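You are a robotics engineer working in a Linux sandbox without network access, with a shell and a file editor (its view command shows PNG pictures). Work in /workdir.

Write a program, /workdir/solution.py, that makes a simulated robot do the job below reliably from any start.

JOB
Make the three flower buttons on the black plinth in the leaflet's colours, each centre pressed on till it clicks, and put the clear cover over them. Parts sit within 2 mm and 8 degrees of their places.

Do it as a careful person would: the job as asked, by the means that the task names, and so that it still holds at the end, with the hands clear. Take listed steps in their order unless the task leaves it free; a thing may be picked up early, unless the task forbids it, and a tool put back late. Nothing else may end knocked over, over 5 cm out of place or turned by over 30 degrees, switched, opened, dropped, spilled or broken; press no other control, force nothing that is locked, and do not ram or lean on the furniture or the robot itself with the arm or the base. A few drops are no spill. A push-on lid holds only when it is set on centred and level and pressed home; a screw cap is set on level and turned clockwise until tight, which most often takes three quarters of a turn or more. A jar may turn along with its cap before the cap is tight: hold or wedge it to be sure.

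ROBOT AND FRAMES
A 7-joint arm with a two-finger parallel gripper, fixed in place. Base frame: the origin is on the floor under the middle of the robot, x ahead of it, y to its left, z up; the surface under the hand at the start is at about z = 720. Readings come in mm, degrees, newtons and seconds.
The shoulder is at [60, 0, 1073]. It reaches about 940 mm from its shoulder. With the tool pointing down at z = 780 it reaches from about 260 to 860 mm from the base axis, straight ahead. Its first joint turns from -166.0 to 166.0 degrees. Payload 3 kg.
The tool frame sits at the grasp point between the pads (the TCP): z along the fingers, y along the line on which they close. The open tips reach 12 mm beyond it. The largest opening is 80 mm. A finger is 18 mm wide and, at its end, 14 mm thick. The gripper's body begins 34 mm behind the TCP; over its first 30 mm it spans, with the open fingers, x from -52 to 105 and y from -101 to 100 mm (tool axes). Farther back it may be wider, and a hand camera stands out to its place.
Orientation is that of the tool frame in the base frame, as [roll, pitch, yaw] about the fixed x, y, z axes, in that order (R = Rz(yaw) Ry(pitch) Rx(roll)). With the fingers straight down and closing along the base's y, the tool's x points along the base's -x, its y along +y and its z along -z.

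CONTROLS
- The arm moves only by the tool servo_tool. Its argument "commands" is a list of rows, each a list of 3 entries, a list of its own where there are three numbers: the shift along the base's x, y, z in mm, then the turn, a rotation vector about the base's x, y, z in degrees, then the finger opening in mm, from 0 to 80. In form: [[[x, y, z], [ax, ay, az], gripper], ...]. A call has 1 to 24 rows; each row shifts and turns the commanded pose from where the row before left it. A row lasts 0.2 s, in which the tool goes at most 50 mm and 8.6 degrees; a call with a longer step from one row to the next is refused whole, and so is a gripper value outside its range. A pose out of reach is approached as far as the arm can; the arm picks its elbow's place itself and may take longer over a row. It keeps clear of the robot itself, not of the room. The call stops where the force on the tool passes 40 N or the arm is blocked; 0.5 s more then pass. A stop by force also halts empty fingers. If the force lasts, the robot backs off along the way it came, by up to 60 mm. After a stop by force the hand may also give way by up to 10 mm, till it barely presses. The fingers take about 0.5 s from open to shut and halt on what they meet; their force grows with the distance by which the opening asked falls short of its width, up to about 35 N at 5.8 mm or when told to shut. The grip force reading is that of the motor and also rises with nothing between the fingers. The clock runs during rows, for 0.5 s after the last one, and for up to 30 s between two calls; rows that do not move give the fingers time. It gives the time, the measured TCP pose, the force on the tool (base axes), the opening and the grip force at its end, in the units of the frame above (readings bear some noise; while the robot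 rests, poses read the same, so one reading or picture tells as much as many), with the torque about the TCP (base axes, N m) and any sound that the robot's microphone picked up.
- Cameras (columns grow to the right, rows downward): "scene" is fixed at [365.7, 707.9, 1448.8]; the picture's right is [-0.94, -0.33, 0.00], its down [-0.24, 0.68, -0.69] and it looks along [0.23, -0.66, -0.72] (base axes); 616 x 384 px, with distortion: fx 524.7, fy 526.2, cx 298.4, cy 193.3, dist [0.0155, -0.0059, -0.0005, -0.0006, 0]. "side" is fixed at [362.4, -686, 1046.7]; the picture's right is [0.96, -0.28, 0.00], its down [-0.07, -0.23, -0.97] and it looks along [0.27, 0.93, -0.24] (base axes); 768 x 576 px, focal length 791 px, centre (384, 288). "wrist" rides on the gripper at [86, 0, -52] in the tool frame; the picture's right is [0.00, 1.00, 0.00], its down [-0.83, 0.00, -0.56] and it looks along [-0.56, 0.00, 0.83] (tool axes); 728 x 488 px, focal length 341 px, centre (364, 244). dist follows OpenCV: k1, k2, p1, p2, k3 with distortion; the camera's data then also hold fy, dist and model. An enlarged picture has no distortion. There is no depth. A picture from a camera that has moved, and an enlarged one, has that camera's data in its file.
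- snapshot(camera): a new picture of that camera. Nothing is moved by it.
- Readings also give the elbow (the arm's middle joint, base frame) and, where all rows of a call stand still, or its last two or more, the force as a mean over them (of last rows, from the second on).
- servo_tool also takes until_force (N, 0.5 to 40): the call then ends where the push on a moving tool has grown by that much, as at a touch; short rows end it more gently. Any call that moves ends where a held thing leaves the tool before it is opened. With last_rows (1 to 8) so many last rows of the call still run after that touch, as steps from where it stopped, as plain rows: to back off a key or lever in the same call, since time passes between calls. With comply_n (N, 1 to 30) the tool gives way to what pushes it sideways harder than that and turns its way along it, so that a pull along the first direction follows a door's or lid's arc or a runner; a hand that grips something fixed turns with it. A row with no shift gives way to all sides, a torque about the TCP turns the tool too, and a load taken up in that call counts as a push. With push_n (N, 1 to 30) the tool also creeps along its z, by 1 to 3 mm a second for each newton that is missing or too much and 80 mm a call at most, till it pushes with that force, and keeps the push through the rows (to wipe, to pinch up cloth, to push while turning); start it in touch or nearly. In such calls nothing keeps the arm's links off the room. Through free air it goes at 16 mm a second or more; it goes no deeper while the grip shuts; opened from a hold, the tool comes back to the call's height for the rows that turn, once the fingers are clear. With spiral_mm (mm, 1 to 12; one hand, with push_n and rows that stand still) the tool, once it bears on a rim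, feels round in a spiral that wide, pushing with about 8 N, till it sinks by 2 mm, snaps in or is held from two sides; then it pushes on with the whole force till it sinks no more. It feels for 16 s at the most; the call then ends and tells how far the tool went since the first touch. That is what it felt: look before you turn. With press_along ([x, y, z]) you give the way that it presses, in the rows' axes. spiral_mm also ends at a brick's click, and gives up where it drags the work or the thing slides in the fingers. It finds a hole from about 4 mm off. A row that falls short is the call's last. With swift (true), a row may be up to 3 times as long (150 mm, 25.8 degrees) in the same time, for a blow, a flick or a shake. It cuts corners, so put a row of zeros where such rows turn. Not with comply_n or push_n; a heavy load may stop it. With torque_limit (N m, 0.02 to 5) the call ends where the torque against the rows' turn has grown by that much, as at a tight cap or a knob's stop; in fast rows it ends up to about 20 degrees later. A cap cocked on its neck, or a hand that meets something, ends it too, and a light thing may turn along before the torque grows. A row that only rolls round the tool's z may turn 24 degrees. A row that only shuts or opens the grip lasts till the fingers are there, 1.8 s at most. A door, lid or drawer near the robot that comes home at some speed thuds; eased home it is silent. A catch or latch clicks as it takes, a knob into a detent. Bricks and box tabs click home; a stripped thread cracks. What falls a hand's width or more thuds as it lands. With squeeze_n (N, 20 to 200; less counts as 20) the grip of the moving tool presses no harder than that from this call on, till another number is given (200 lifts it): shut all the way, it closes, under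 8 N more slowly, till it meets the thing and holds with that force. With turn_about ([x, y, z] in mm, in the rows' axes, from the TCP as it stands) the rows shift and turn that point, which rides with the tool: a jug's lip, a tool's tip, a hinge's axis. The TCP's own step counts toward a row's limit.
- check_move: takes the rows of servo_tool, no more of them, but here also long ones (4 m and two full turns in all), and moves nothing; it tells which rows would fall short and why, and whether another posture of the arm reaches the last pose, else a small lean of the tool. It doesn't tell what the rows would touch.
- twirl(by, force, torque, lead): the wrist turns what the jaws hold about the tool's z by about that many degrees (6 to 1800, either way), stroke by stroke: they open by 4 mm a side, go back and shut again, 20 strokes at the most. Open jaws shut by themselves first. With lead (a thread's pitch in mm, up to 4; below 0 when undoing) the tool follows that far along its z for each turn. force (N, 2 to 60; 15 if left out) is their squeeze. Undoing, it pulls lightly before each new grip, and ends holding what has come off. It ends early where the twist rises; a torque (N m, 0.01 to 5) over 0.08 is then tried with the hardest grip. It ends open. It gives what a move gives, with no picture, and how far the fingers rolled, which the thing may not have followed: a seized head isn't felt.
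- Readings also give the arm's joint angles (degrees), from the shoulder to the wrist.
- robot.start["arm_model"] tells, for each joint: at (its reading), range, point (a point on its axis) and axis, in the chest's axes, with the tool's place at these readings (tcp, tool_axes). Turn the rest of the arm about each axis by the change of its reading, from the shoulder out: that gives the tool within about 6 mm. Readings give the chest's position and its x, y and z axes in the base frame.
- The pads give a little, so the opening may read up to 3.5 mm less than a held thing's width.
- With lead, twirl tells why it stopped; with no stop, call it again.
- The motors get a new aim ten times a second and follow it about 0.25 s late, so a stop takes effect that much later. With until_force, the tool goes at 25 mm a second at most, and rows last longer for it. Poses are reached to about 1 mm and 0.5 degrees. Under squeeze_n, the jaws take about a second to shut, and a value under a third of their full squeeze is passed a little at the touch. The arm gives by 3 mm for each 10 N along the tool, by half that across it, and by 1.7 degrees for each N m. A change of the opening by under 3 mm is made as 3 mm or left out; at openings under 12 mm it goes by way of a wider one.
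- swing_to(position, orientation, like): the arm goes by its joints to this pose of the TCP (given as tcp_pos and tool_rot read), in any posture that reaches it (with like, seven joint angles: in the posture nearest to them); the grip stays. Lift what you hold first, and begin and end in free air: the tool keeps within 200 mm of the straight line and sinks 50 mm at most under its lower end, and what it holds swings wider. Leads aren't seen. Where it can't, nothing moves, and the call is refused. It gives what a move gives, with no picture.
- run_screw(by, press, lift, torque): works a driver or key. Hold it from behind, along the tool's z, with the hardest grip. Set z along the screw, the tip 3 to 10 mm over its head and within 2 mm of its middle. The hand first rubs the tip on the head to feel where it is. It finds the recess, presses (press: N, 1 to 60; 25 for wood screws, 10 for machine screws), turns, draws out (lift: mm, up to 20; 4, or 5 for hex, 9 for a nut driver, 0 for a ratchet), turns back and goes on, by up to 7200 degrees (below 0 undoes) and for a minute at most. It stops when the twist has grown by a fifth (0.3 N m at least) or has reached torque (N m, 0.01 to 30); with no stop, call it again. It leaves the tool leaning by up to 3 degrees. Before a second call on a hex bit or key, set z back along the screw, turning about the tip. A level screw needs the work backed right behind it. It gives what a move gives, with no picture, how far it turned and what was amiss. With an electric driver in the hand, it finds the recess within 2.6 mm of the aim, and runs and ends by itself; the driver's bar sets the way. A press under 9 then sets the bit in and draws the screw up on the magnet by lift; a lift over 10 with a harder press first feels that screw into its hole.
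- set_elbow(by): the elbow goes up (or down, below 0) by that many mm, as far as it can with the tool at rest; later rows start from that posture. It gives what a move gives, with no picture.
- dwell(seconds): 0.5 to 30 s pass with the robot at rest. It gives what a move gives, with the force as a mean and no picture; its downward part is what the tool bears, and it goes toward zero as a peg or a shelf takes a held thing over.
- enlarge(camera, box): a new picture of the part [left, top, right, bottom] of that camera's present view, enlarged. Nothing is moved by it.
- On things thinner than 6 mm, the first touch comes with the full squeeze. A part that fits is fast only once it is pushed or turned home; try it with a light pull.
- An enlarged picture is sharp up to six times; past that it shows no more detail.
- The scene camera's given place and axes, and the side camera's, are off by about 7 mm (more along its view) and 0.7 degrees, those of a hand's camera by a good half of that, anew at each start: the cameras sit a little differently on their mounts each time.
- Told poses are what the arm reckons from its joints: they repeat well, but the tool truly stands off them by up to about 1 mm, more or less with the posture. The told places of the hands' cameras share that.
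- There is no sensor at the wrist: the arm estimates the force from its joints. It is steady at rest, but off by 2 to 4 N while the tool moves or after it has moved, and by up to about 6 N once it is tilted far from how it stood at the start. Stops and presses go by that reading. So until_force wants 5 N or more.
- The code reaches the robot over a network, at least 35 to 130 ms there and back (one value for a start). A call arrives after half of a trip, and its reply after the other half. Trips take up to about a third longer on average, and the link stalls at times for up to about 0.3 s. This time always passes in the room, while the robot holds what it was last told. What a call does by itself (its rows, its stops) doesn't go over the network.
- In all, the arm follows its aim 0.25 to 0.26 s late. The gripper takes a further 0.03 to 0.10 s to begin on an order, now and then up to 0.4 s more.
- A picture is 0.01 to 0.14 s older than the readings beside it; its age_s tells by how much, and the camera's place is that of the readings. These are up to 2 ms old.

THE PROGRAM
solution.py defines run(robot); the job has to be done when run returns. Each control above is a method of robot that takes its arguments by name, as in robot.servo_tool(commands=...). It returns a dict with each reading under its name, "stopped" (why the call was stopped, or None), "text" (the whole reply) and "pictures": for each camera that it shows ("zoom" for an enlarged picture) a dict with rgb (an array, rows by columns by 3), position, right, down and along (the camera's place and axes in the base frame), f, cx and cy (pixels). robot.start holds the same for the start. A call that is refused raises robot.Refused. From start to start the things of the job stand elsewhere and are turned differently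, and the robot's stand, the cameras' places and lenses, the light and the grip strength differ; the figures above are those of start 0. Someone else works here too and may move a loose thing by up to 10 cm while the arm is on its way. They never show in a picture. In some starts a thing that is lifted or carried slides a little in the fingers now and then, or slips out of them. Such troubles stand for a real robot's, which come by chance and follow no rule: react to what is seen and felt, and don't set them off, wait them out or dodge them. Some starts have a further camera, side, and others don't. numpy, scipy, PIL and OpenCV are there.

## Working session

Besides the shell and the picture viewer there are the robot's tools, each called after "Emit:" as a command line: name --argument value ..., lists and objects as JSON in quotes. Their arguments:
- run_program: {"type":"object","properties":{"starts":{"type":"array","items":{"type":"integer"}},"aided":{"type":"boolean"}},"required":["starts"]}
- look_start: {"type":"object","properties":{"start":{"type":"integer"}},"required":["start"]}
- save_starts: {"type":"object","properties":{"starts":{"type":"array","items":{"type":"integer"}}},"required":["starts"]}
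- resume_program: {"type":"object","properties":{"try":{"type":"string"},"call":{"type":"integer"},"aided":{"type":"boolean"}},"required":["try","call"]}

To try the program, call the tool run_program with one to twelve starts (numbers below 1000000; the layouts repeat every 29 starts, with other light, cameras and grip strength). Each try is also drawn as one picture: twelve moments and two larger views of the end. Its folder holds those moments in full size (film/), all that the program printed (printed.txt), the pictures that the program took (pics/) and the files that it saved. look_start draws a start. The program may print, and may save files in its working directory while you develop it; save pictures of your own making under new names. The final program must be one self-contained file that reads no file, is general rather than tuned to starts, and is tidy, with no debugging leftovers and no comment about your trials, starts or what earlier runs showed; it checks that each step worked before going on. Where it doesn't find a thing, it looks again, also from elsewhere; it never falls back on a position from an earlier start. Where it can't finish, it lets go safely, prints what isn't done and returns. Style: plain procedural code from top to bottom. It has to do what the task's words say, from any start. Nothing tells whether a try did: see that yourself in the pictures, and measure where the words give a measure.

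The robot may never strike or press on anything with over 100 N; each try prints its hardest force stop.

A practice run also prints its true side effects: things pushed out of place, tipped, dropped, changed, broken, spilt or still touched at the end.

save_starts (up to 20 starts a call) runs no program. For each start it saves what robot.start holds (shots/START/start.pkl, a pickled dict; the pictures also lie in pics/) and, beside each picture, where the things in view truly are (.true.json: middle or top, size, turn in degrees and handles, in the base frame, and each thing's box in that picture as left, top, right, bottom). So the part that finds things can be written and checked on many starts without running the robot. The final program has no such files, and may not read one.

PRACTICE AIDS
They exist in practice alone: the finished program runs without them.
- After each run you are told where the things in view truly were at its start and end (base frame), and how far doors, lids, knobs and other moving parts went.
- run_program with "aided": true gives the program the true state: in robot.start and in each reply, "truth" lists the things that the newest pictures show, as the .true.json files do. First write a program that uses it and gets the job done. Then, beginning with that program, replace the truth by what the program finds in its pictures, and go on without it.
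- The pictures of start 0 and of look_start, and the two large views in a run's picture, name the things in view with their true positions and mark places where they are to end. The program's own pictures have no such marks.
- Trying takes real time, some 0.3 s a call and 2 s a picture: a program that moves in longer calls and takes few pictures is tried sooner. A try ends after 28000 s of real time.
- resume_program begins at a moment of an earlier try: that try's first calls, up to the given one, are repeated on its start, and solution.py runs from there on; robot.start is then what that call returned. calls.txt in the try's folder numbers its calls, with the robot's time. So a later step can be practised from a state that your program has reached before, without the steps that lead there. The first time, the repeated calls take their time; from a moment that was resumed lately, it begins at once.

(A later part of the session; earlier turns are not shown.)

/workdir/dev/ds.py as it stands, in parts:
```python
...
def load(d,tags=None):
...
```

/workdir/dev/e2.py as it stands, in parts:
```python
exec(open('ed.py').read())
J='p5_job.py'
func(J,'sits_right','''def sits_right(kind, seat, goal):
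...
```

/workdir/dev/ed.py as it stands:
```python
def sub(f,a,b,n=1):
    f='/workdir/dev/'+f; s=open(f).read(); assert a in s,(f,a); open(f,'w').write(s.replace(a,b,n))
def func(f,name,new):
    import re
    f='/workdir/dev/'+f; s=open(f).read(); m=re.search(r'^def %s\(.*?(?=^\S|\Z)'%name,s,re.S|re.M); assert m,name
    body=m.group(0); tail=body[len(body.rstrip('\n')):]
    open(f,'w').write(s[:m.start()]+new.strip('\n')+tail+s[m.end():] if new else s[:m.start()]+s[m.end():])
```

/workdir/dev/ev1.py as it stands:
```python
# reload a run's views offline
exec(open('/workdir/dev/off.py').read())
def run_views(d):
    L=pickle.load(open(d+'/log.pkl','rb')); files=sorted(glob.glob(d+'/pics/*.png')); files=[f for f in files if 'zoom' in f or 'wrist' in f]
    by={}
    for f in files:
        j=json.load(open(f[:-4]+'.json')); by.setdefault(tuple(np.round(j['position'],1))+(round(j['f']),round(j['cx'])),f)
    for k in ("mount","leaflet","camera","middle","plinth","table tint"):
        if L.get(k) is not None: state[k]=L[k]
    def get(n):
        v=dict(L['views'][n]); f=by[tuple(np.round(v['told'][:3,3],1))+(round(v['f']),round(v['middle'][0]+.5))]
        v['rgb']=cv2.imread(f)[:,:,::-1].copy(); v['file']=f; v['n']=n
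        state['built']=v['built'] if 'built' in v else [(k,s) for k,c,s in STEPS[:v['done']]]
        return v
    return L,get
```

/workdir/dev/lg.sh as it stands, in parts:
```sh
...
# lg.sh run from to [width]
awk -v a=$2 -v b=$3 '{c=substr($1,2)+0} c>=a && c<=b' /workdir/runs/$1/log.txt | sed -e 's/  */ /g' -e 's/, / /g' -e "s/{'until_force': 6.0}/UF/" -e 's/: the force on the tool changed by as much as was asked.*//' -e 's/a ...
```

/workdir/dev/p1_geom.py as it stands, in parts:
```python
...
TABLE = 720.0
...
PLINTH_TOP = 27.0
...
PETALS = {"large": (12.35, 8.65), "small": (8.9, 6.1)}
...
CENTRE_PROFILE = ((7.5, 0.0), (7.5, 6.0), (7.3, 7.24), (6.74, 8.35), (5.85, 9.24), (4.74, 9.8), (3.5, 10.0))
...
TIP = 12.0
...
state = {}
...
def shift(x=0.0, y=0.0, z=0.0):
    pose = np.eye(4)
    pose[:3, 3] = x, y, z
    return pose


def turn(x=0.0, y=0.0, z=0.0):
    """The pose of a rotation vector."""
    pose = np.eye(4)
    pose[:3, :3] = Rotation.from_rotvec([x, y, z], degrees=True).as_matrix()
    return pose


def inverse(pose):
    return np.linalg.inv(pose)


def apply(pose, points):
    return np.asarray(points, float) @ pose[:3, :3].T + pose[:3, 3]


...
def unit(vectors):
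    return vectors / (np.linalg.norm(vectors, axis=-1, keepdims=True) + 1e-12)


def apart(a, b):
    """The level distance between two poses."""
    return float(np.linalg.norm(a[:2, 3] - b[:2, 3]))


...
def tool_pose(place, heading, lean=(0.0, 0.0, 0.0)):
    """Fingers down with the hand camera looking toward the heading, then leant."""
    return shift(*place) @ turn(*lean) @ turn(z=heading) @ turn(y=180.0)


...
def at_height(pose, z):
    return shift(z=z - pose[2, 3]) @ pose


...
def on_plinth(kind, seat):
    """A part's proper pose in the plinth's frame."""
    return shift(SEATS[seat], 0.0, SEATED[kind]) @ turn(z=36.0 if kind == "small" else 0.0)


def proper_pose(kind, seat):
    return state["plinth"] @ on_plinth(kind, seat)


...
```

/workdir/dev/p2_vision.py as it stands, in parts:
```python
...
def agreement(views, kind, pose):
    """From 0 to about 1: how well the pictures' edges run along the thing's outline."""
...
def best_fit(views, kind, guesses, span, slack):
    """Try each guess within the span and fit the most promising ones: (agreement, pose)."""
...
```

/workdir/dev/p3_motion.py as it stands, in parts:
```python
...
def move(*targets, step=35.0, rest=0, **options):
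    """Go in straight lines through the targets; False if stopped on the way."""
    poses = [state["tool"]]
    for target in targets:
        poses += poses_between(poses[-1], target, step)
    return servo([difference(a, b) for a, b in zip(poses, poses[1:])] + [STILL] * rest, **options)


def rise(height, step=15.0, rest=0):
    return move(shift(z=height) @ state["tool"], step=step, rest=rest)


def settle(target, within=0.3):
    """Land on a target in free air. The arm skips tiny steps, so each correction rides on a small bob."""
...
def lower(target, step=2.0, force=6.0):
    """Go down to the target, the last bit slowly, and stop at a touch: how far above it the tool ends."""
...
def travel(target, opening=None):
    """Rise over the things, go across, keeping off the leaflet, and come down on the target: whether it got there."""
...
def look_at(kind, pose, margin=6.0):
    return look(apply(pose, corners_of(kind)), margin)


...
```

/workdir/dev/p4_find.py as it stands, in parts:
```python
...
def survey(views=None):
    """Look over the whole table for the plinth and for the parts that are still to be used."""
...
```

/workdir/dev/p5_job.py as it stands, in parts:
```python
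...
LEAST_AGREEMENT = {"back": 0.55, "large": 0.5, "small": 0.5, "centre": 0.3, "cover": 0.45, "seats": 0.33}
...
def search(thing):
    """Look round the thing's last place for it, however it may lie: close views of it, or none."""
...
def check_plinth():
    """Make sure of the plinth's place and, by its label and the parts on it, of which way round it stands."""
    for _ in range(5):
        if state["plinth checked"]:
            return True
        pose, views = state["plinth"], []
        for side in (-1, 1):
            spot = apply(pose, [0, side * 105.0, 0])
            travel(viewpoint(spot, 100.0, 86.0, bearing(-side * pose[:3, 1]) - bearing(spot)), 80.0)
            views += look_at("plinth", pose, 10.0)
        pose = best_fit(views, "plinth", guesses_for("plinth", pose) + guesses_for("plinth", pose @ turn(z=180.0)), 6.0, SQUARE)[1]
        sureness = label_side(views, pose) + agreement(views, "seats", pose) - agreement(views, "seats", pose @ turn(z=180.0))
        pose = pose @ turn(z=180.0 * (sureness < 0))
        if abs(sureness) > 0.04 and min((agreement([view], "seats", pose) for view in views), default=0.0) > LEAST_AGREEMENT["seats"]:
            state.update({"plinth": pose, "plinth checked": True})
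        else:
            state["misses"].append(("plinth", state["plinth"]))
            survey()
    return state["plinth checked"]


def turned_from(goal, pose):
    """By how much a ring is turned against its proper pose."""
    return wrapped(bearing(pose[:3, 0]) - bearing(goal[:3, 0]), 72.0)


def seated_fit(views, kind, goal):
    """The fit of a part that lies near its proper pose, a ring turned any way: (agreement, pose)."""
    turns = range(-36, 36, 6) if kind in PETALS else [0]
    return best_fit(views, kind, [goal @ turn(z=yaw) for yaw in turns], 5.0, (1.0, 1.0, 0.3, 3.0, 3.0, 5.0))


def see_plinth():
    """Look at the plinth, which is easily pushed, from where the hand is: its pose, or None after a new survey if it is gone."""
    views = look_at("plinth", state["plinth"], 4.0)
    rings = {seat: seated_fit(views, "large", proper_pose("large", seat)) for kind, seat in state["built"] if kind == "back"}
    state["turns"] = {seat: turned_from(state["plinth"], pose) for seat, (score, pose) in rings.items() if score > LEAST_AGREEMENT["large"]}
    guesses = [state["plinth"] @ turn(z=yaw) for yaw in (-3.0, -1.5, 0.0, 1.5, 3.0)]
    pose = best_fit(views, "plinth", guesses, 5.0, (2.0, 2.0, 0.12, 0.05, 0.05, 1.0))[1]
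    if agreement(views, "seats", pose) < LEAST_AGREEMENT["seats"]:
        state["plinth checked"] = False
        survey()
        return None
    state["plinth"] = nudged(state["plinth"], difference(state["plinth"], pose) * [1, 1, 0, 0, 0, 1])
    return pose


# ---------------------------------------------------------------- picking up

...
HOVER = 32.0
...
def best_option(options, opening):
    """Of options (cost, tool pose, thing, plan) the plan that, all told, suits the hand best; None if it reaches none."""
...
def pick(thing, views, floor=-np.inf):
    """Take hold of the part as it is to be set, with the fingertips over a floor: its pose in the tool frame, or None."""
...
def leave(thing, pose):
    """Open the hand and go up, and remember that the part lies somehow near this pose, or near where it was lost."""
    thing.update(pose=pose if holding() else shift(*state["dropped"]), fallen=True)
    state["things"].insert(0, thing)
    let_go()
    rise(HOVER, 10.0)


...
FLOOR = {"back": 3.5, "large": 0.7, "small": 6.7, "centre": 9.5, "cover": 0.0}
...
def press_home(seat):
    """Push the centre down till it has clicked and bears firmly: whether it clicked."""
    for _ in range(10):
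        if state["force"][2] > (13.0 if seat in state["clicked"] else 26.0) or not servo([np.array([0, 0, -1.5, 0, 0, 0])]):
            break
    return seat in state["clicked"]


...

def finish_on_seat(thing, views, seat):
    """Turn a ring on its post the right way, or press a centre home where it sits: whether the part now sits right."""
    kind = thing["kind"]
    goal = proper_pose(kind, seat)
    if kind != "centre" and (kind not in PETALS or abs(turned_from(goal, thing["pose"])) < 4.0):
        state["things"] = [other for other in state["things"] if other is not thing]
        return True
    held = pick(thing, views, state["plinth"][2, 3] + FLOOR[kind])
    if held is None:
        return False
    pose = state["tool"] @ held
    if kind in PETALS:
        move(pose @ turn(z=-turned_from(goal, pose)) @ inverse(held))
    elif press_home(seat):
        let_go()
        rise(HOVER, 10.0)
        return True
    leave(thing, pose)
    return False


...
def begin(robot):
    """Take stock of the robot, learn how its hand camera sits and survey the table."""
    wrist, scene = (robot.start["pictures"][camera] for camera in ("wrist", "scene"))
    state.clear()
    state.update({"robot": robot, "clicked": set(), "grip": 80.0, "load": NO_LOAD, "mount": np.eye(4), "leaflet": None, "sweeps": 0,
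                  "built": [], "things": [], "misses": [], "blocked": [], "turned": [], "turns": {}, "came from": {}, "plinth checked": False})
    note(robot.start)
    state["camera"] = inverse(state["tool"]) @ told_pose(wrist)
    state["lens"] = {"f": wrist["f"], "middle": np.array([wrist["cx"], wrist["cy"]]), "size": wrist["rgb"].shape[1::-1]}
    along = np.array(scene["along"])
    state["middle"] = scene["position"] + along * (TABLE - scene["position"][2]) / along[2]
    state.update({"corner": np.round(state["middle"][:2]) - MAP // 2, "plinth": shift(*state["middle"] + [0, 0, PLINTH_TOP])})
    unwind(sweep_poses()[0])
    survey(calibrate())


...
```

View /workdir/dev/m.png

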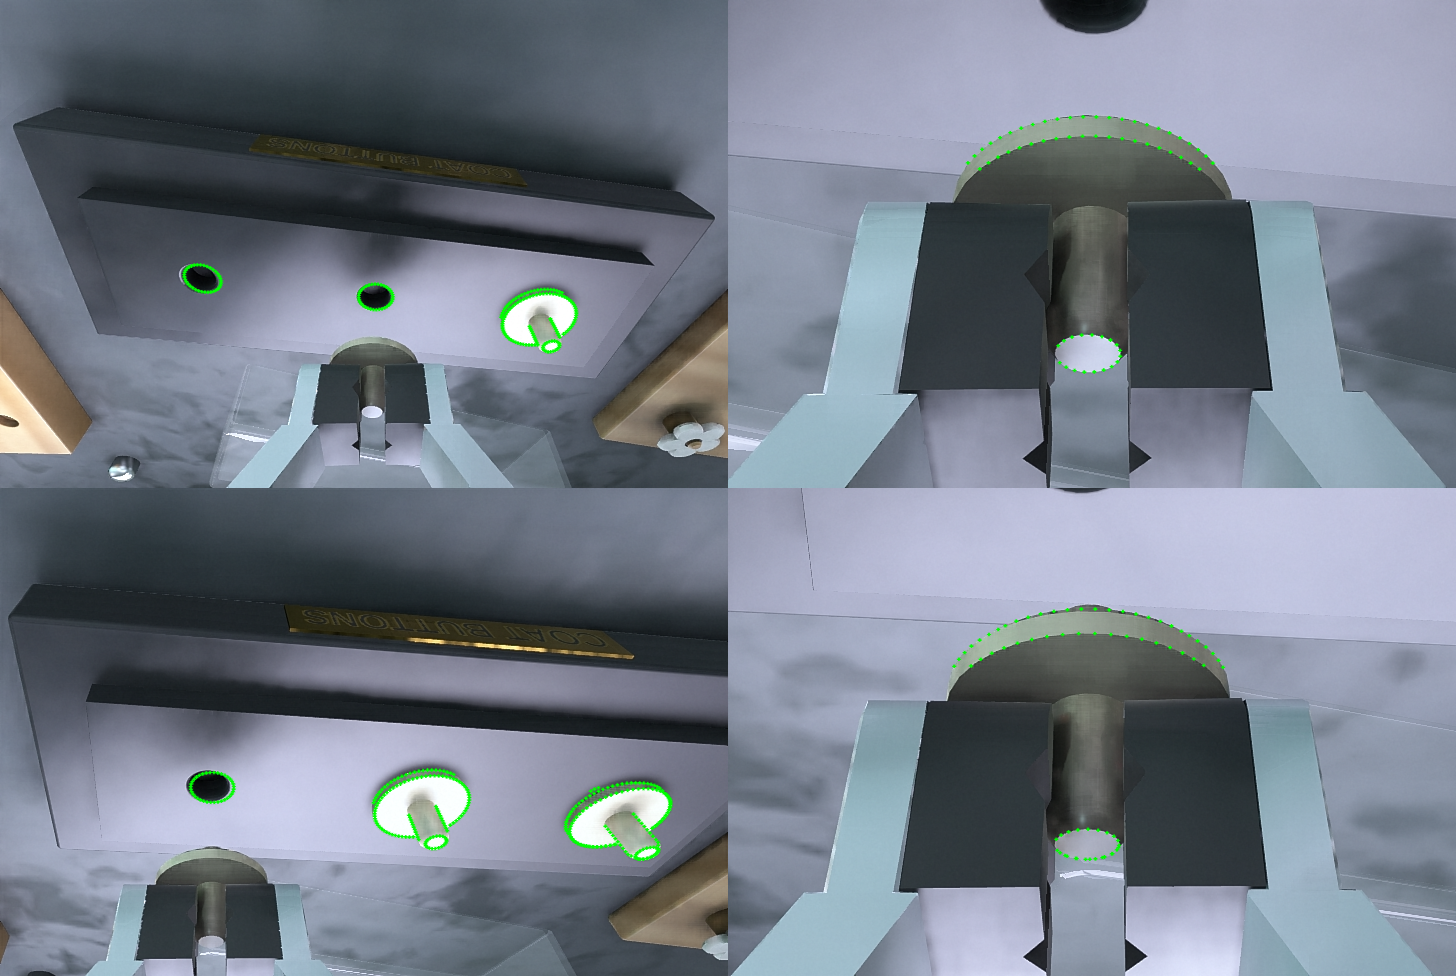

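```bash
cd /workdir/dev; cat > q4.py <<'E'
# dataset of insertions: views, tool places, outcome
exec(open('/workdir/dev/ev1.py').read())
import re
def inserts(d):
    L,get=run_views(d); out=[]; cur={}; F={(f[0],f[4][0]):f for f in L['fits']}; grasped=None
    for l in open(d+'/log.txt'):
        m=re.match(r'\[(\d+) \d+s\] +(.*)',l)
        if not m: continue
        c,r=int(m[1]),m[2]
        if r.startswith('agree see_plinth'): cur={'plinth':F['see_plinth',c],'tools':[]}
        elif r.startswith('agree see_seat'): cur['post']=F['see_seat',c]
        elif r.startswith('agree see_held'): cur['held']=F['see_held',c]
        elif r.startswith('turns'): cur['turns']=eval(r[6:])
        elif r.startswith('servo') and 'held' in cur:
            q=re.search(r'g\d+ (\[.*?\]) (\[.*?\]) F (\[.*?\])',r); T=shift(*eval(q[1])); T[:3,:3]=Rotation.from_euler('xyz',eval(q[2]),degrees=True).as_matrix()
            cur['tools'].append(('spiral' if 'spiral' in r else 'low' if 'until' in r else 'free',T,np.array(eval(q[3]))))
        elif r.startswith('INSERT') and 'held' in cur:
            cur.update(kind=r.split()[1],ok=r.split()[2]=='True',call=c,run=d[-11:]); out.append(cur); cur={}
    return L,get,out
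def zfree(v,pose): return fit([v],'plinth',fit([v],'plinth',pose,(3,3,3,0.05,0.05,1),(1.5,0.8,0.5)),(3,3,3,0.05,0.05,1),(0.8,0.5,0.4))
def one(d):
    L,get,I=inserts(d); R=[]; zs=[]
    for e in I:
        v=get(e['plinth'][4][0]); state['turns']=e.get('turns',{}); kind=e['kind']; P0=e['plinth'][3]
        lows=[t for t in e['tools'] if t[0]=='low']; free=[t for t in e['tools'] if t[0]=='free']
        if kind=='cover' or not lows: continue
        held=e['held'][3]; seat=int(np.argmin([apart(lows[0][1]@held,P0@shift(x)) for x in SEATS]))
        Pf=zfree(v,P0); zs.append(Pf[2,3]); G={}
        for name,z in (('old',P0[2,3]),('free',Pf[2,3]),('mean',np.mean(zs)),('747',747.3)):
            eye=v['pose'][:3,3]; P=shift(*(Pf[:3,3]-eye)*(z-Pf[2,3])/(Pf[2,3]-eye[2]))@Pf
            P=P0 if name=='old' else fit([v],'plinth',P,(2,2,0.01,0.05,0.05,1),(0.8,0.5,0.4)); g=P@on_plinth('back',seat)
            if kind!='back':
                s,p=best_fit([get(e['post'][4][0])],'post',[g],2.0,(0.5,0.5,0.05,0.1,0.1,0.1))
                if s>0.45: g=p
            G[name]=g[:3,3]
        R.append(dict(run=e['run'],call=e['call'],kind=kind,ok=e['ok'] and not any(t[0]=='spiral' for t in e['tools']),seat=seat,G=G,held=held,before=free[-1][1],lows=lows,zf=Pf[2,3]))
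    return R
if __name__=='__main__':
    from multiprocessing import Pool
    D=sorted(sum((glob.glob('/workdir/runs/%s*'%p) for p in sys.argv[1:]),[]))
    with Pool(2) as P: R=sum(P.map(one,D),[])
    pickle.dump(R,open('ins.pkl','wb'))
E
time python3 q4.py 037 038; cat > q5.py <<'E'
exec(open('/workdir/dev/off.py').read())
R=pickle.load(open('ins.pkl','rb'))
def mis(e,name,T):
    foot=apply(T@e['held'],[0,0,-9.0 if e['kind']=='back' else 0]); x=unit(T[:3,0]*[1,1,0]); y=np.cross([0,0,1],x); d=foot-e['G'][name]; return np.array([d@x,d@y])
names=list(R[0]['G'])
for e in R:
    if not e['ok']:
        T=e['lows'][0][1]; print(e['run'],e['call'],e['kind'][:2],e['seat'],*['%s %s'%(n,np.round(mis(e,n,T),1)) for n in names],'h %.1f'%((e['lows'][-1][1]@e['held'])[2,3]-e['G']['mean'][2]),'dF',e['lows'][-1][2]-e['lows'][0][2])
for k in ('back','large','small','centre'):
    for n in names:
        M=np.array([mis(e,n,e['lows'][0][1]) for e in R if e['ok'] and e['kind']==k]); print(k,n,len(M),'end: mean',M.mean(0),'sd',M.std(0),end=' | ')
        M=np.array([mis(e,n,e['before']) for e in R if e['ok'] and e['kind']==k]); print('before: mean',M.mean(0),'sd',M.std(0))
E
python3 q5.py
```

```text
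037_start61 200 la 0 old [-0.4  0. ] free [0.5 0.1] mean [0.1 0. ] 747 [1.1 0.1] h 10.9 dF [-1.3 -0.5  1.8]
037_start61 209 la 0 old [-0.7  0.2] free [0.3 0.2] mean [-0.1  0.2] 747 [0.8 0.2] h 11.0 dF [-0.7  0.9  1.9]
037_start61 263 la 2 old [-0.5 -0.1] free [0.4 0. ] mean [ 0.2 -0. ] 747 [1.  0.1] h 11.0 dF [ 1.4 -1.1  0.1]
037_start61 339 sm 2 old [-0.9  0.1] free [0.7 0.1] mean [-0.1  0.1] 747 [0.7 0.1] h 11.0 dF [-0.9  0.9  7. ]
037_start61 350 sm 2 old [-1.   0.7] free [-0.1  0.7] mean [-0.2  0.7] 747 [0.6 0.7] h 11.0 dF [-1.4  1.2  7.5]
037_start61 450 ce 2 old [0.2 0.4] free [0.9 0.4] mean [1.  0.4] 747 [1.7 0.5] h 9.9 dF [-0.5  0.   5.1]
038_start70 186 sm 0 old [0.  0.4] free [0.  0.4] mean [-1.   0.3] 747 [-0.2  0.4] h 13.0 dF [-0.8  0.   0.7]
038_start70 225 sm 1 old [-1.  -0.5] free [-2.2 -0.6] mean [-2.  -0.6] 747 [-1.2 -0.5] h 12.1 dF [-0.6 -0.5  1.4]
038_start71 131 la 1 old [-0.2  0.3] free [-2.9  0.2] mean [-1.8  0.2] 747 [-2.   0.2] h 12.3 dF [ 0.2 -0.6  0.6]
038_start71 143 la 1 old [-0.4  0.5] free [-3.1  0.3] mean [-2.1  0.3] 747 [-2.1  0.4] h 12.4 dF [ 0.  -0.4  0.3]
038_start71 152 la 1 old [-0.4  0.2] free [-3.1  0.1] mean [-2.3  0.2] 747 [-2.2  0.2] h 12.2 dF [-0.8 -0.2  1. ]
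038_start71 222 sm 1 old [-0.7  0.7] free [-2.   0.7] mean [-1.8  0.7] 747 [-1.7  0.7] h 12.0 dF [0.1 0.4 0.3]
038_start73 137 la 2 old [0.  0.3] free [0.9 0.3] mean [0.2 0.3] 747 [0.3 0.3] h 11.1 dF [1.1 0.5 0.8]
038_start73 146 la 2 old [0.1 0.1] free [0.7 0.1] mean [0.3 0.1] 747 [0.3 0.1] h 11.1 dF [ 0.6  0.  -0.1]
038_start73 161 la 2 old [0.  0.3] free [0.7 0.3] mean [0.3 0.3] 747 [0.2 0.3] h 11.3 dF [ 0.2 -0.6  0. ]
038_start73 227 sm 2 old [-1.2  0.7] free [-1.2  0.7] mean [-1.   0.7] 747 [-1.   0.7] h 10.8 dF [-0.4  0.3  6.7]
038_start73 239 sm 2 old [-0.7 -0.1] free [-0.3 -0.1] mean [-0.5 -0.1] 747 [-0.5 -0.1] h 11.0 dF [-0.5  0.1  6.7]
038_start74 55 ba 1 old [0.3 0. ] free [-0.4 -0.4] mean [-0.6 -0.5] 747 [-1.5 -1. ] h 3.8 dF [-3.3 -3.1  9.5]
038_start74 69 ba 1 old [0.  0.1] free [-0.7 -0.3] mean [-0.7 -0.3] 747 [-1.8 -1. ] h 4.2 dF [-2.2 -1.6  0.9]
038_start74 99 ba 2 old [0.1 0.2] free [-1.5 -0.7] mean [-1.4 -0.5] 747 [-2.4 -1.2] h 5.8 dF [-0.5  0.1  0.8]
038_start74 109 ba 2 old [0.9 0.6] free [-0.6 -0.2] mean [-0.5 -0.2] 747 [-1.5 -0.9] h 4.1 dF [ 1.2 -0.3  0.8]
038_start74 120 ba 2 old [0.8 0.6] free [-1.  -0.5] mean [-0.6 -0.2] 747 [-1.8 -0.9] h 5.0 dF [-2.   0.  -0.5]
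038_start74 287 ce 0 old [-0.2  0.2] free [-0.6  0.2] mean [-1.1  0.2] 747 [-2.3  0.2] h 7.9 dF [-4.4 -0.8  3.5]
038_start74 324 ce 1 old [ 0.1 -0.1] free [-0.9 -0.1] mean [-0.9 -0.1] 747 [-2.1 -0.1] h 11.3 dF [-0.7 -1.3 -0.3]
038_start74 368 ce 2 old [-0.1 -0.1] free [-1.3 -0.1] mean [-1.1 -0.1] 747 [-2.3 -0.1] h 10.0 dF [-0.1 -0.1  0.7]
038_start74 378 ce 2 old [-0.2 -0.2] free [-1.3 -0.1] mean [-1.2 -0.1] 747 [-2.5 -0. ] h 10.7 dF [-1.7 -0.5  0.8]
038_start75 207 sm 2 old [-0.3  0.3] free [0.4 0.3] mean [0.4 0.3] 747 [0.5 0.3] h 11.5 dF [ 0.  -0.4  7.7]
038_start80 113 la 1 old [0.2 0.5] free [-0.6  0.5] mean [-0.5  0.5] 747 [0.2 0.5] h 11.3 dF [0.1 0.1 0.7]
038_start80 123 la 1 old [ 0.1 -0.1] free [-0.9 -0.1] mean [-0.7 -0.1] 747 [ 0.1 -0.1] h 11.3 dF [-0.5  0.5  0.4]
038_start80 155 la 2 old [-0.1 -0.1] free [-0.  -0.1] mean [-0.6 -0.1] 747 [-0.2 -0.1] h 10.7 dF [-0.8 -0.4  1.4]
038_start80 168 la 2 old [-0.9  0.2] free [-0.8  0.3] mean [-1.  -0.1] 747 [-0.9  0.1] h 10.9 dF [-0.4 -0.8  1.3]
038_start80 177 la 2 old [-0.3  0.4] free [-0.2  0.5] mean [-0.5  0.3] 747 [-0.3  0.4] h 11.3 dF [-0.4 -0.1  0.7]
back old 50 end: mean [-0.11  0.05] sd [0.34 0.37] | before: mean [-0.01  0.05] sd [0.18 0.16]
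back free 50 end: mean [-0.29  0.04] sd [0.69 0.33] | before: mean [-0.19  0.05] sd [0.58 0.37]
back mean 50 end: mean [-0.15  0.03] sd [0.57 0.3 ] | before: mean [-0.04  0.03] sd [0.46 0.28]
back 747 50 end: mean [-0.1   0.03] sd [0.72 0.37] | before: mean [0.01 0.04] sd [0.67 0.39]
large old 48 end: mean [-0.54 -0.01] sd [0.56 0.36] | before: mean [-0.46  0.  ] sd [0.45 0.16]
large free 48 end: mean [-1.   -0.01] sd [0.94 0.37] | before: mean [-0.93  0.  ] sd [0.9  0.16]
large mean 48 end: mean [-0.91 -0.  ] sd [0.78 0.36] | before: mean [-0.84  0.01] sd [0.75 0.16]
large 747 48 end: mean [-0.5   0.01] sd [0.97 0.35] | before: mean [-0.43  0.02] sd [0.99 0.16]
small old 51 end: mean [-0.23 -0.03] sd [0.55 0.3 ] | before: mean [-0.24  0.02] sd [0.38 0.19]
small free 51 end: mean [-0.23 -0.02] sd [0.87 0.3 ] | before: mean [-0.24  0.02] sd [0.84 0.19]
small mean 51 end: mean [-0.51 -0.02] sd [0.72 0.3 ] | before: mean [-0.52  0.02] sd [0.69 0.19]
small 747 51 end: mean [-0.25 -0.02] sd [0.88 0.3 ] | before: mean [-0.26  0.02] sd [0.94 0.19]
centre old 52 end: mean [-0.26  0.01] sd [0.37 0.29] | before: mean [-0.03 -0.  ] sd [0.23 0.22]
centre free 52 end: mean [-0.41  0.01] sd [0.71 0.29] | before: mean [-0.18  0.  ] sd [0.78 0.22]
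centre mean 52 end: mean [-0.48  0.01] sd [0.5  0.29] | before: mean [-0.25  0.  ] sd [0.56 0.22]
centre 747 52 end: mean [-0.27  0.01] sd [0.67 0.29] | before: mean [-0.04  0.  ] sd [0.75 0.22]
real	0m45.210s
user	1m23.819s
sys	0m4.126s
```

```bash
cd /workdir/dev; grep -h -A1 -B1 "spiral_mm" ../runs/03[678]_*/log.txt | grep -v "^--" | sed -e 's/  */ /g' -e 's/, / /g' -e 's/{.push_n[^}]*}/SPIRAL/' -e 's/J \[[^]]*\]//' -e 's/: the force on the tool changed by as much as was asked.*//' | cut -c1-260 | head -48
```

```text
[254 368s] servo 10 {'until_force': 12.0} g0 [491.5 161.6 776.7] [179.7 10.1 -162.3] F [-2.0 -2.9 -0.1] o 13.7  !! stopped in row 10
[255 381s] servo 3 SPIRAL g0 [487.5 160.9 772.1] [179.7 10.4 -162.5] F [2.1 -1.8 0.7] o 13.7  !! the tool went since the first touch: [-3.9 -0.8 -4.5] !! heard: snap !! stopped in row 3: it sank and bears again or is held from two sides; the commanded pose is 
[255 381s] INSERT centre True off [-3.15 -0.32 1.93] F [ 2.1 -1.8 0.7]
[311 446s] servo 10 {'until_force': 12.0} g0 [547.2 162.9 775.3] [179.6 0.6 -160.0] F [-0.8 -1.3 -0.6] o 13.7  !! stopped in row 10
[312 451s] servo 3 SPIRAL g0 [543.9 161.9 770.5] [179.5 0.4 -160.1] F [0.7 -2.6 0.7] o 13.7  !! the tool went since the first touch: [-3.7 -0.9 -4.7] !! heard: snap !! stopped in row 3: it sank and bears again or is held from two sides; the commanded pose is n
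[312 451s] INSERT centre True off [-2.77 -0.65 1.88] F [ 0.7 -2.6 0.7]
[176 257s] servo 10 {'until_force': 12.0} g0 [706.2 128.4 773.8] [179.3 15.6 -166.4] F [0.3 -0.2 2.7] o 27.0  !! stopped in row 10
[177 262s] servo 3 SPIRAL g0 [703.0 128.3 766.6] [179.8 15.5 -166.3] F [0.2 -0.3 1.8] o 27.0  !! the tool went since the first touch: [-3.7 0.0 -7.2] !! stopped in row 3: it sank and bears again or is held from two sides; the commanded pose is now the measured
[177 262s] INSERT small True off [-2.75 0.18 1.62] F [ 0.2 -0.3 1.8]
[157 238s] servo 12 {'until_force': 12.0} g0 [698.3 100.6 771.4] [-178.2 4.7 -108.7] F [0.6 -1.0 0.3] o 38.4  !! stopped in row 12
[158 244s] servo 3 SPIRAL g0 [700.0 103.3 760.1] [-179.6 4.1 -108.5] F [-0.9 -1.8 0.3] o 38.4  !! the tool went since the first touch: [1.5 3.1 -11.1] !! stopped in row 3: it sank and bears again or is held from two sides; the commanded pose is now the measure
[158 244s] INSERT large True off [ 1.86 2.8 -2.22] F [-0.9 -1.8 0.3]
[151 216s] servo 14 {'until_force': 12.0} g0 [725.8 68.8 771.6] [-179.5 15.4 -106.5] F [-0.9 1.2 2.3] o 38.6  !! stopped in row 11
[152 220s] servo 3 SPIRAL g0 [722.7 68.5 761.4] [-180.0 14.9 -106.5] F [-2.0 0.5 2.0] o 38.6  !! the tool went since the first touch: [-3.2 -0.4 -10.2] !! stopped in row 3: it sank and bears again or is held from two sides; the commanded pose is now the measur
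[152 220s] INSERT large True off [-2.38 -0.65 1.62] F [-2. 0.5 2. ]
[160 221s] servo 13 {'until_force': 12.0} g0 [704.3 -63.9 769.7] [-179.3 0.0 -74.8] F [0.9 -1.9 -1.0] o 38.8  !! stopped in row 12
[161 225s] servo 3 SPIRAL g0 [704.6 -62.7 759.0] [179.6 0.1 -74.6] F [0.1 0.3 -3.3] o 38.8  !! the tool went since the first touch: [0.4 0.8 -10.5] !! stopped in row 3: it sank and bears again or is held from two sides; the commanded pose is now the measured o
[161 225s] INSERT large True off [ 0.9 0.72 -0.8 ] F [ 0.1 0.3 -3.3]
[119 183s] servo 10 {'until_force': 12.0} g0 [670.8 19.5 768.3] [-180.0 9.4 179.7] F [-1.2 -0.6 0.6] o 6.0  !! stopped in row 10
[120 189s] servo 3 SPIRAL g0 [666.8 18.5 764.0] [-179.9 11.0 -179.3] F [0.6 0.0 1.3] o 6.0  !! the tool went since the first touch: [-4.2 -1.0 -4.0] !! stopped in row 3: it sank and bears again or is held from two sides; the commanded pose is now the measured 
[120 189s] INSERT back True off [-4.46 -1.65 1.78] F [0.6 0. 1.3]
[176 256s] servo 13 {'until_force': 12.0} g0 [706.9 92.5 770.2] [-179.9 0.1 -72.4] F [-1.2 -0.3 1.4] o 38.2  !! stopped in row 10
[177 261s] servo 3 SPIRAL g0 [706.1 96.1 759.0] [180.0 0.0 -72.4] F [0.9 -0.5 1.0] o 38.2  !! the tool went since the first touch: [-0.5 3.8 -10.9] !! stopped in row 3: it sank and bears again or is held from two sides; the commanded pose is now the measured o
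[177 261s] INSERT large True off [ 0.37 3.68 -0.73] F [ 0.9 -0.5 1. ]
```

```bash
cd /workdir/dev; python3 - <<'E'
s=open('q4.py').read()
s=s.replace("""        elif r.startswith('turns')""","""        elif r.startswith('PICK') and not r.endswith('None'): grasped=np.array(re.search(r'\\[(.*?)\\]',r)[1].split(),float)
        elif r.startswith('HELD') and not r.endswith('None'): cur['used']=np.array(re.search(r'\\[(.*?)\\]',r)[1].split(),float); cur['grasped']=grasped
        elif r.startswith('turns')""")
s=s.replace("G=G,held=held,","G=G,held=held,used=e['used'],grasped=e['grasped'],z0=P0[2,3],").replace("('747',747.3)","('747',747.0),('m+',np.mean(zs+[747.0]))")
open('q4.py','w').write(s)
E
python3 q4.py 037 038; cat > q5.py <<'E'
exec(open('/workdir/dev/off.py').read())
R=pickle.load(open('ins.pkl','rb'))
def mis(e,name,T):
    H=e['held'].copy(); H[:3,3]=e['used']
    foot=apply(T@H,[0,0,-9.0 if e['kind']=='back' else 0]); x=unit(T[:3,0]*[1,1,0]); y=np.cross([0,0,1],x); d=foot-e['G'][name]; return np.array([d@x,d@y])
last=None
for e in R:
    if not e['ok'] or len(e['lows'])>1:
        T=e['lows'][0][1]; print(e['run'][-2:],e['call'],e['kind'][:2],'hit ' if e['ok'] else 'MISS',*['%s %.1f'%(n,mis(e,n,T)[0]) for n in ('old','m+','747')],'y %.1f'%mis(e,'m+',T)[1],'h %.1f'%((T@e['held'])[2,3]-e['G']['mean'][2]),'used-grasp',np.round(e['used']-e['grasped'],1)[::2],'raw-grasp',np.round(e['held'][:3,3]-e['grasped'],1)[::2])
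for k in ('back','large','small','centre'):
    E=[e for e in R if e['ok'] and e['kind']==k]
    print(k,*['%s %.2f+-%.2f'%(n,np.mean(M),np.std(M)) for n in ('old','m+','747') for M in [[mis(e,n,e['before'])[0] for e in E]]],'used-grasp',np.median([e['used']-e['grasped'] for e in E],0),np.std([e['used']-e['grasped'] for e in E],0),'raw',np.median([e['held'][:3,3]-e['grasped'] for e in E],0))
E
python3 q5.py
```

```text
61 200 la MISS old 0.1 m+ 0.8 747 1.9 y 0.1 h 11.0 used-grasp [-0.4 -0.3] raw-grasp [-0.9 -0. ]
61 209 la MISS old -0.2 m+ 0.6 747 1.6 y 0.2 h 11.1 used-grasp [-0.4 -0.3] raw-grasp [-0.9 -0. ]
61 219 la hit  old -0.5 m+ 0.3 747 1.3 y 0.1 h 10.9 used-grasp [-0.4 -0.3] raw-grasp [-0.9 -0. ]
61 240 la hit  old 0.0 m+ 1.0 747 2.2 y 0.8 h 11.5 used-grasp [-0.3 -0.1] raw-grasp [-0.6  0. ]
61 263 la MISS old -0.0 m+ 0.8 747 1.8 y 0.0 h 11.3 used-grasp [-0.4 -0.3] raw-grasp [-0.9  0. ]
61 273 la hit  old 0.1 m+ 0.9 747 2.0 y -0.0 h 11.3 used-grasp [-0.4 -0.3] raw-grasp [-1.   0.1]
61 339 sm MISS old -0.1 m+ 0.8 747 1.8 y 0.1 h 11.1 used-grasp [-0.3 -0.5] raw-grasp [-1.1 -0. ]
61 350 sm MISS old -0.1 m+ 0.8 747 1.7 y 0.8 h 11.1 used-grasp [-0.2 -0.6] raw-grasp [-1.1 -0. ]
61 365 sm hit  old -0.3 m+ 0.6 747 1.6 y 0.6 h 11.0 used-grasp [-0.2 -0.6] raw-grasp [-0.8 -0.2]
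61 450 ce MISS old 0.2 m+ 1.1 747 2.0 y 0.4 h 10.2 used-grasp [-0.4  0. ] raw-grasp [-0.4  0. ]
61 460 ce hit  old -0.2 m+ 0.7 747 1.6 y 0.6 h 9.9 used-grasp [-0.5  0.1] raw-grasp [-0.5  0.1]
70 58 ba hit  old -0.1 m+ -0.2 747 -0.0 y 0.0 h 4.8 used-grasp [-0.4 -0.4] raw-grasp [-0.4 -0.5]
70 78 ba hit  old 0.0 m+ -0.2 747 0.2 y 0.2 h 4.7 used-grasp [-0.1 -0.5] raw-grasp [-0.1 -0.5]
70 103 ba hit  old -0.1 m+ -0.5 747 0.0 y 0.5 h 4.0 used-grasp [ 0.3 -1. ] raw-grasp [ 0.3 -1. ]
70 186 sm MISS old 0.0 m+ -0.8 747 0.1 y 0.3 h 13.0 used-grasp [-0. -0.] raw-grasp [-0. -0.]
70 225 sm MISS old -0.5 m+ -1.4 747 -0.4 y -0.6 h 12.0 used-grasp [-0.3 -0.3] raw-grasp [-0.8  0.1]
71 37 ba hit  old -0.0 m+ -0.3 747 -0.4 y 0.5 h 4.7 used-grasp [-0.2 -0.4] raw-grasp [-0.2 -0.4]
71 60 ba hit  old 0.2 m+ -0.3 747 -0.4 y 0.2 h 4.8 used-grasp [-0.2  0. ] raw-grasp [-0.1  0. ]
71 81 ba hit  old -1.5 m+ -3.1 747 -3.0 y 0.1 h 2.9 used-grasp [-3.1  2.8] raw-grasp [-3.1  2.8]
71 131 la MISS old 0.1 m+ -1.5 747 -1.1 y 0.3 h 12.5 used-grasp [-0.2 -0.1] raw-grasp [-0.5  0.1]
71 143 la MISS old -0.0 m+ -1.7 747 -1.2 y 0.5 h 12.5 used-grasp [-0.2 -0.1] raw-grasp [-0.4  0.1]
71 152 la MISS old -0.1 m+ -1.9 747 -1.3 y 0.2 h 12.2 used-grasp [-0.2 -0. ] raw-grasp [-0.5  0.1]
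71 197 sm hit  old -0.2 m+ -1.5 747 -1.1 y 0.2 h 12.7 used-grasp [ 0.1 -0.1] raw-grasp [ 0.1 -0.1]
71 222 sm MISS old 0.0 m+ -1.0 747 -0.7 y 0.8 h 12.1 used-grasp [-0.2 -0.4] raw-grasp [-0.9  0.1]
73 137 la MISS old 0.7 m+ 0.9 747 1.3 y 0.4 h 11.2 used-grasp [-0.2 -0.6] raw-grasp [-0.9 -0.1]
73 146 la MISS old 0.8 m+ 1.1 747 1.4 y 0.1 h 11.2 used-grasp [-0.2 -0.6] raw-grasp [-0.9 -0.1]
73 161 la MISS old 0.6 m+ 0.9 747 1.2 y 0.4 h 11.4 used-grasp [-0.3 -0.5] raw-grasp [-0.8 -0.1]
73 227 sm MISS old -0.7 m+ -0.4 747 -0.1 y 0.6 h 11.0 used-grasp [ 0.  -0.6] raw-grasp [-0.5 -0.2]
73 239 sm MISS old -0.2 m+ 0.1 747 0.4 y -0.1 h 11.1 used-grasp [ 0.1 -0.6] raw-grasp [-0.5 -0.2]
74 34 ba hit  old 0.2 m+ -0.7 747 -0.9 y 0.3 h 3.5 used-grasp [-0.2  0.3] raw-grasp [-0.3  0.3]
74 55 ba MISS old 0.3 m+ -0.8 747 -1.2 y -0.7 h 4.5 used-grasp [-0.6  0.2] raw-grasp [-0.6  0.2]
74 69 ba MISS old 0.0 m+ -0.9 747 -1.5 y -0.5 h 4.3 used-grasp [-0.6 -0. ] raw-grasp [-0.6 -0. ]
74 79 ba hit  old -0.1 m+ -1.0 747 -1.7 y -0.4 h 4.5 used-grasp [-0.6 -0. ] raw-grasp [-0.6 -0. ]
74 99 ba MISS old 0.1 m+ -1.5 747 -2.2 y -0.7 h 6.2 used-grasp [-0.4  0.4] raw-grasp [-0.4  0.4]
74 109 ba MISS old 0.8 m+ -0.7 747 -1.4 y -0.3 h 4.8 used-grasp [-0.3  0.4] raw-grasp [-0.3  0.4]
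74 120 ba MISS old 0.8 m+ -0.7 747 -1.5 y -0.2 h 5.4 used-grasp [0.  0.2] raw-grasp [0.  0.2]
74 144 la hit  old 0.3 m+ -0.8 747 -1.5 y 0.0 h 11.9 used-grasp [-0.4  0.1] raw-grasp [-0.4  0.1]
74 287 ce MISS old -0.2 m+ -1.2 747 -2.0 y 0.2 h 10.7 used-grasp [-0.4  0.2] raw-grasp [-0.4  0.2]
74 296 ce hit  old 0.5 m+ -0.5 747 -1.3 y 0.1 h 10.4 used-grasp [-0.4  0.2] raw-grasp [-0.4  0.2]
74 324 ce MISS old 0.1 m+ -0.9 747 -1.8 y -0.1 h 11.8 used-grasp [ 0.4 -0.1] raw-grasp [ 0.4 -0.1]
74 338 ce hit  old 0.3 m+ -0.7 747 -1.5 y 0.0 h 8.8 used-grasp [-0.1 -0. ] raw-grasp [-0.1 -0. ]
74 368 ce MISS old -0.1 m+ -1.1 747 -2.0 y -0.1 h 10.0 used-grasp [-0.9  0.2] raw-grasp [-0.9  0.2]
74 378 ce MISS old -0.2 m+ -1.3 747 -2.2 y -0.1 h 10.7 used-grasp [-0.9  0.2] raw-grasp [-0.9  0.2]
74 389 ce hit  old -0.8 m+ -1.7 747 -2.6 y -0.2 h 10.8 used-grasp [-0.9  0.2] raw-grasp [-0.9  0.2]
75 141 la hit  old -0.7 m+ -0.1 747 0.4 y 0.2 h 11.2 used-grasp [-0.4 -0.3] raw-grasp [-0.9  0. ]
75 207 sm MISS old -0.0 m+ 0.7 747 1.0 y 0.3 h 11.6 used-grasp [ 0.  -0.5] raw-grasp [-0.2 -0.3]
76 34 ba hit  old 0.0 m+ 0.2 747 0.2 y -0.3 h 4.3 used-grasp [0.  0.1] raw-grasp [0.  0.1]
76 80 ba hit  old -0.2 m+ 0.5 747 0.4 y -0.8 h 3.8 used-grasp [-0.   0.6] raw-grasp [-0.   0.6]
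80 113 la MISS old 0.2 m+ -0.3 747 0.7 y 0.5 h 11.5 used-grasp [-0.2  0.2] raw-grasp [-0.2  0.2]
80 123 la MISS old 0.1 m+ -0.5 747 0.6 y -0.1 h 11.2 used-grasp [-0.2  0.2] raw-grasp [-0.2  0.2]
80 133 la hit  old 0.1 m+ -0.5 747 0.6 y 0.1 h 11.4 used-grasp [-0.2  0.2] raw-grasp [-0.2  0.2]
80 155 la MISS old 0.4 m+ -0.0 747 0.5 y -0.1 h 10.9 used-grasp [-0.2 -0.5] raw-grasp [-0.7 -0.1]
80 168 la MISS old -0.4 m+ -0.5 747 -0.3 y -0.1 h 11.0 used-grasp [-0.2 -0.5] raw-grasp [-0.7 -0.1]
80 177 la MISS old 0.1 m+ 0.0 747 0.2 y 0.3 h 11.1 used-grasp [-0.2 -0.5] raw-grasp [-0.6 -0.1]
back old -0.01+-0.18 m+ 0.04+-0.50 747 0.26+-0.66 used-grasp [-0.05 -0.01 -0.03] [0.53 0.07 0.56] raw [-0.05 -0.   -0.03]
large old 0.03+-0.17 m+ -0.20+-0.57 747 0.41+-0.84 used-grasp [-0.41  0.   -0.32] [0.19 0.09 0.29] raw [-0.85  0.    0.04]
small old -0.02+-0.21 m+ -0.24+-0.62 747 0.28+-0.85 used-grasp [-0.08 -0.01 -0.28] [0.17 0.1  0.32] raw [-0.36 -0.01 -0.06]
centre old -0.03+-0.23 m+ -0.21+-0.56 747 0.27+-0.75 used-grasp [-0.53  0.01 -0.03] [0.55 0.1  0.1 ] raw [-0.53  0.   -0.03]
```

```bash
cd /workdir/dev; cat ed.py; cat > e3.py <<'E'
exec(open('ed.py').read())
func('p5_job.py','see_plinth','''def see_plinth():
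    """Look at the plinth, which is easily pushed, from where the hand is: its pose, or None after a new survey if it is gone."""
    views = look_at("plinth", state["plinth"], 4.0)
    rings = {seat: seated_fit(views, "large", proper_pose("large", seat)) for kind, seat in state["built"] if kind == "back"}
    state["turns"] = {seat: turned_from(state["plinth"], pose) for seat, (score, pose) in rings.items() if score > LEAST_AGREEMENT["large"]}
    guesses = [state["plinth"] @ turn(z=yaw) for yaw in (-3.0, -1.5, 0.0, 1.5, 3.0)]
    pose = best_fit(views, "plinth", guesses, 5.0, (3.0, 3.0, 3.0, 0.02, 0.02, 1.0))[1]
    if agreement(views, "seats", pose) < LEAST_AGREEMENT["seats"]:
        state["plinth checked"] = False
        survey()
        return None
    # One slanting view tells height from distance poorly, so the height is averaged over all such looks.
    state["heights"].append(np.clip(pose[2, 3], TABLE + PLINTH_TOP - 2.5, TABLE + PLINTH_TOP + 2.5))
    state["plinth"] = fit(views, "plinth", at_height(pose, np.mean(state["heights"])), (3.0, 3.0, 0.01, 0.02, 0.02, 1.0))
    return state["plinth"]
''')
sub('p5_job.py','''            state.update({"plinth": pose, "plinth checked": True})''','''            state.update({"plinth": at_height(pose, np.mean(state["heights"])), "plinth checked": True})''')
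sub('p5_job.py','''"turns": {}, "came from": {}, "plinth checked": False})''','''"turns": {}, "came from": {},
                  "heights": [TABLE + PLINTH_TOP], "plinth checked": False})''')
func('p5_job.py','finish_on_seat','''def press_on(thing, seat):
    """Press a centre that sits loose on its post home with the shut fingertips."""
    tools = [tool_pose(apply(thing["pose"], [0, 0, CENTRE_PROFILE[-1][1] + TIP]), heading) for heading in range(0, 360, 15)]
    tool = best_option([(0.0, tool, thing, tool) for tool in tools], 0.0)
    if tool is not None and travel(shift(z=HOVER) @ tool, 0.0):
        settle(shift(z=HOVER) @ tool, 0.5)
        if lower(shift(z=-2.0) @ tool, 3.0) < 4.0 and not press_home(seat) and state["force"][2] > 26.0:
            state["clicked"].add(seat)
        rise(HOVER, 10.0)


def finish_on_seat(thing, views, seat):
    """Turn a ring on its post the right way, or press a centre home where it sits: whether the part now sits right."""
    kind = thing["kind"]
    goal = proper_pose(kind, seat)
    if kind in PETALS and abs(turned_from(goal, thing["pose"])) > 4.0:
        held = pick(thing, views, state["plinth"][2, 3] + FLOOR[kind])
        if held is not None:
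            pose = state["tool"] @ held
            move(pose @ turn(z=-turned_from(goal, pose)) @ inverse(held))
            leave(thing, pose)
        return False
    if kind == "centre":
        press_on(thing, seat)
        if seat not in state["clicked"]:
            return False
    state["things"] = [other for other in state["things"] if other is not thing]
    return True
''')
E
python3 e3.py; grep -n "def at_height" -A4 p1_geom.py; grep -n "def nudged" -A8 p1_geom.py; grep -n "def difference" -A6 p1_geom.py;  grep -n "def proper_pose" -B6 -A10 p1_geom.py
```

```text
def sub(f,a,b,n=1):
    f='/workdir/dev/'+f; s=open(f).read(); assert a in s,(f,a); open(f,'w').write(s.replace(a,b,n))
def func(f,name,new):
    import re
    f='/workdir/dev/'+f; s=open(f).read(); m=re.search(r'^def %s\(.*?(?=^\S|\Z)'%name,s,re.S|re.M); assert m,name
    body=m.group(0); tail=body[len(body.rstrip('\n')):]
    open(f,'w').write(s[:m.start()]+new.strip('\n')+tail+s[m.end():] if new else s[:m.start()]+s[m.end():])
144:def at_height(pose, z):
145-    return shift(z=z - pose[2, 3]) @ pose
146-
147-
148-def box_points(low, high, spacing):
86:def nudged(pose, change):
87-    """The pose shifted by change[:3] and turned about its own origin by change[3:], in base axes."""
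88-    result = turn(*change[3:]) @ pose
89-    result[:3, 3] = pose[:3, 3] + change[:3]
90-    return result
91-
92-
93-def difference(start, end):
94-    """The change that nudges one pose into another."""
93:def difference(start, end):
94-    """The change that nudges one pose into another."""
95-    rotation = Rotation.from_matrix(end[:3, :3] @ start[:3, :3].T).as_rotvec(degrees=True)
96-    return np.r_[end[:3, 3] - start[:3, 3], rotation]
97-
98-
99-def direction(angle):
160-
161-def on_plinth(kind, seat):
162-    """A part's proper pose in the plinth's frame."""
163-    return shift(SEATS[seat], 0.0, SEATED[kind]) @ turn(z=36.0 if kind == "small" else 0.0)
164-
165-
166:def proper_pose(kind, seat):
167-    return state["plinth"] @ on_plinth(kind, seat)
168-
169-
170-def steps_left():
171-    return [step for step in STEPS if (step[0], step[2]) not in state["built"]]
172-
```

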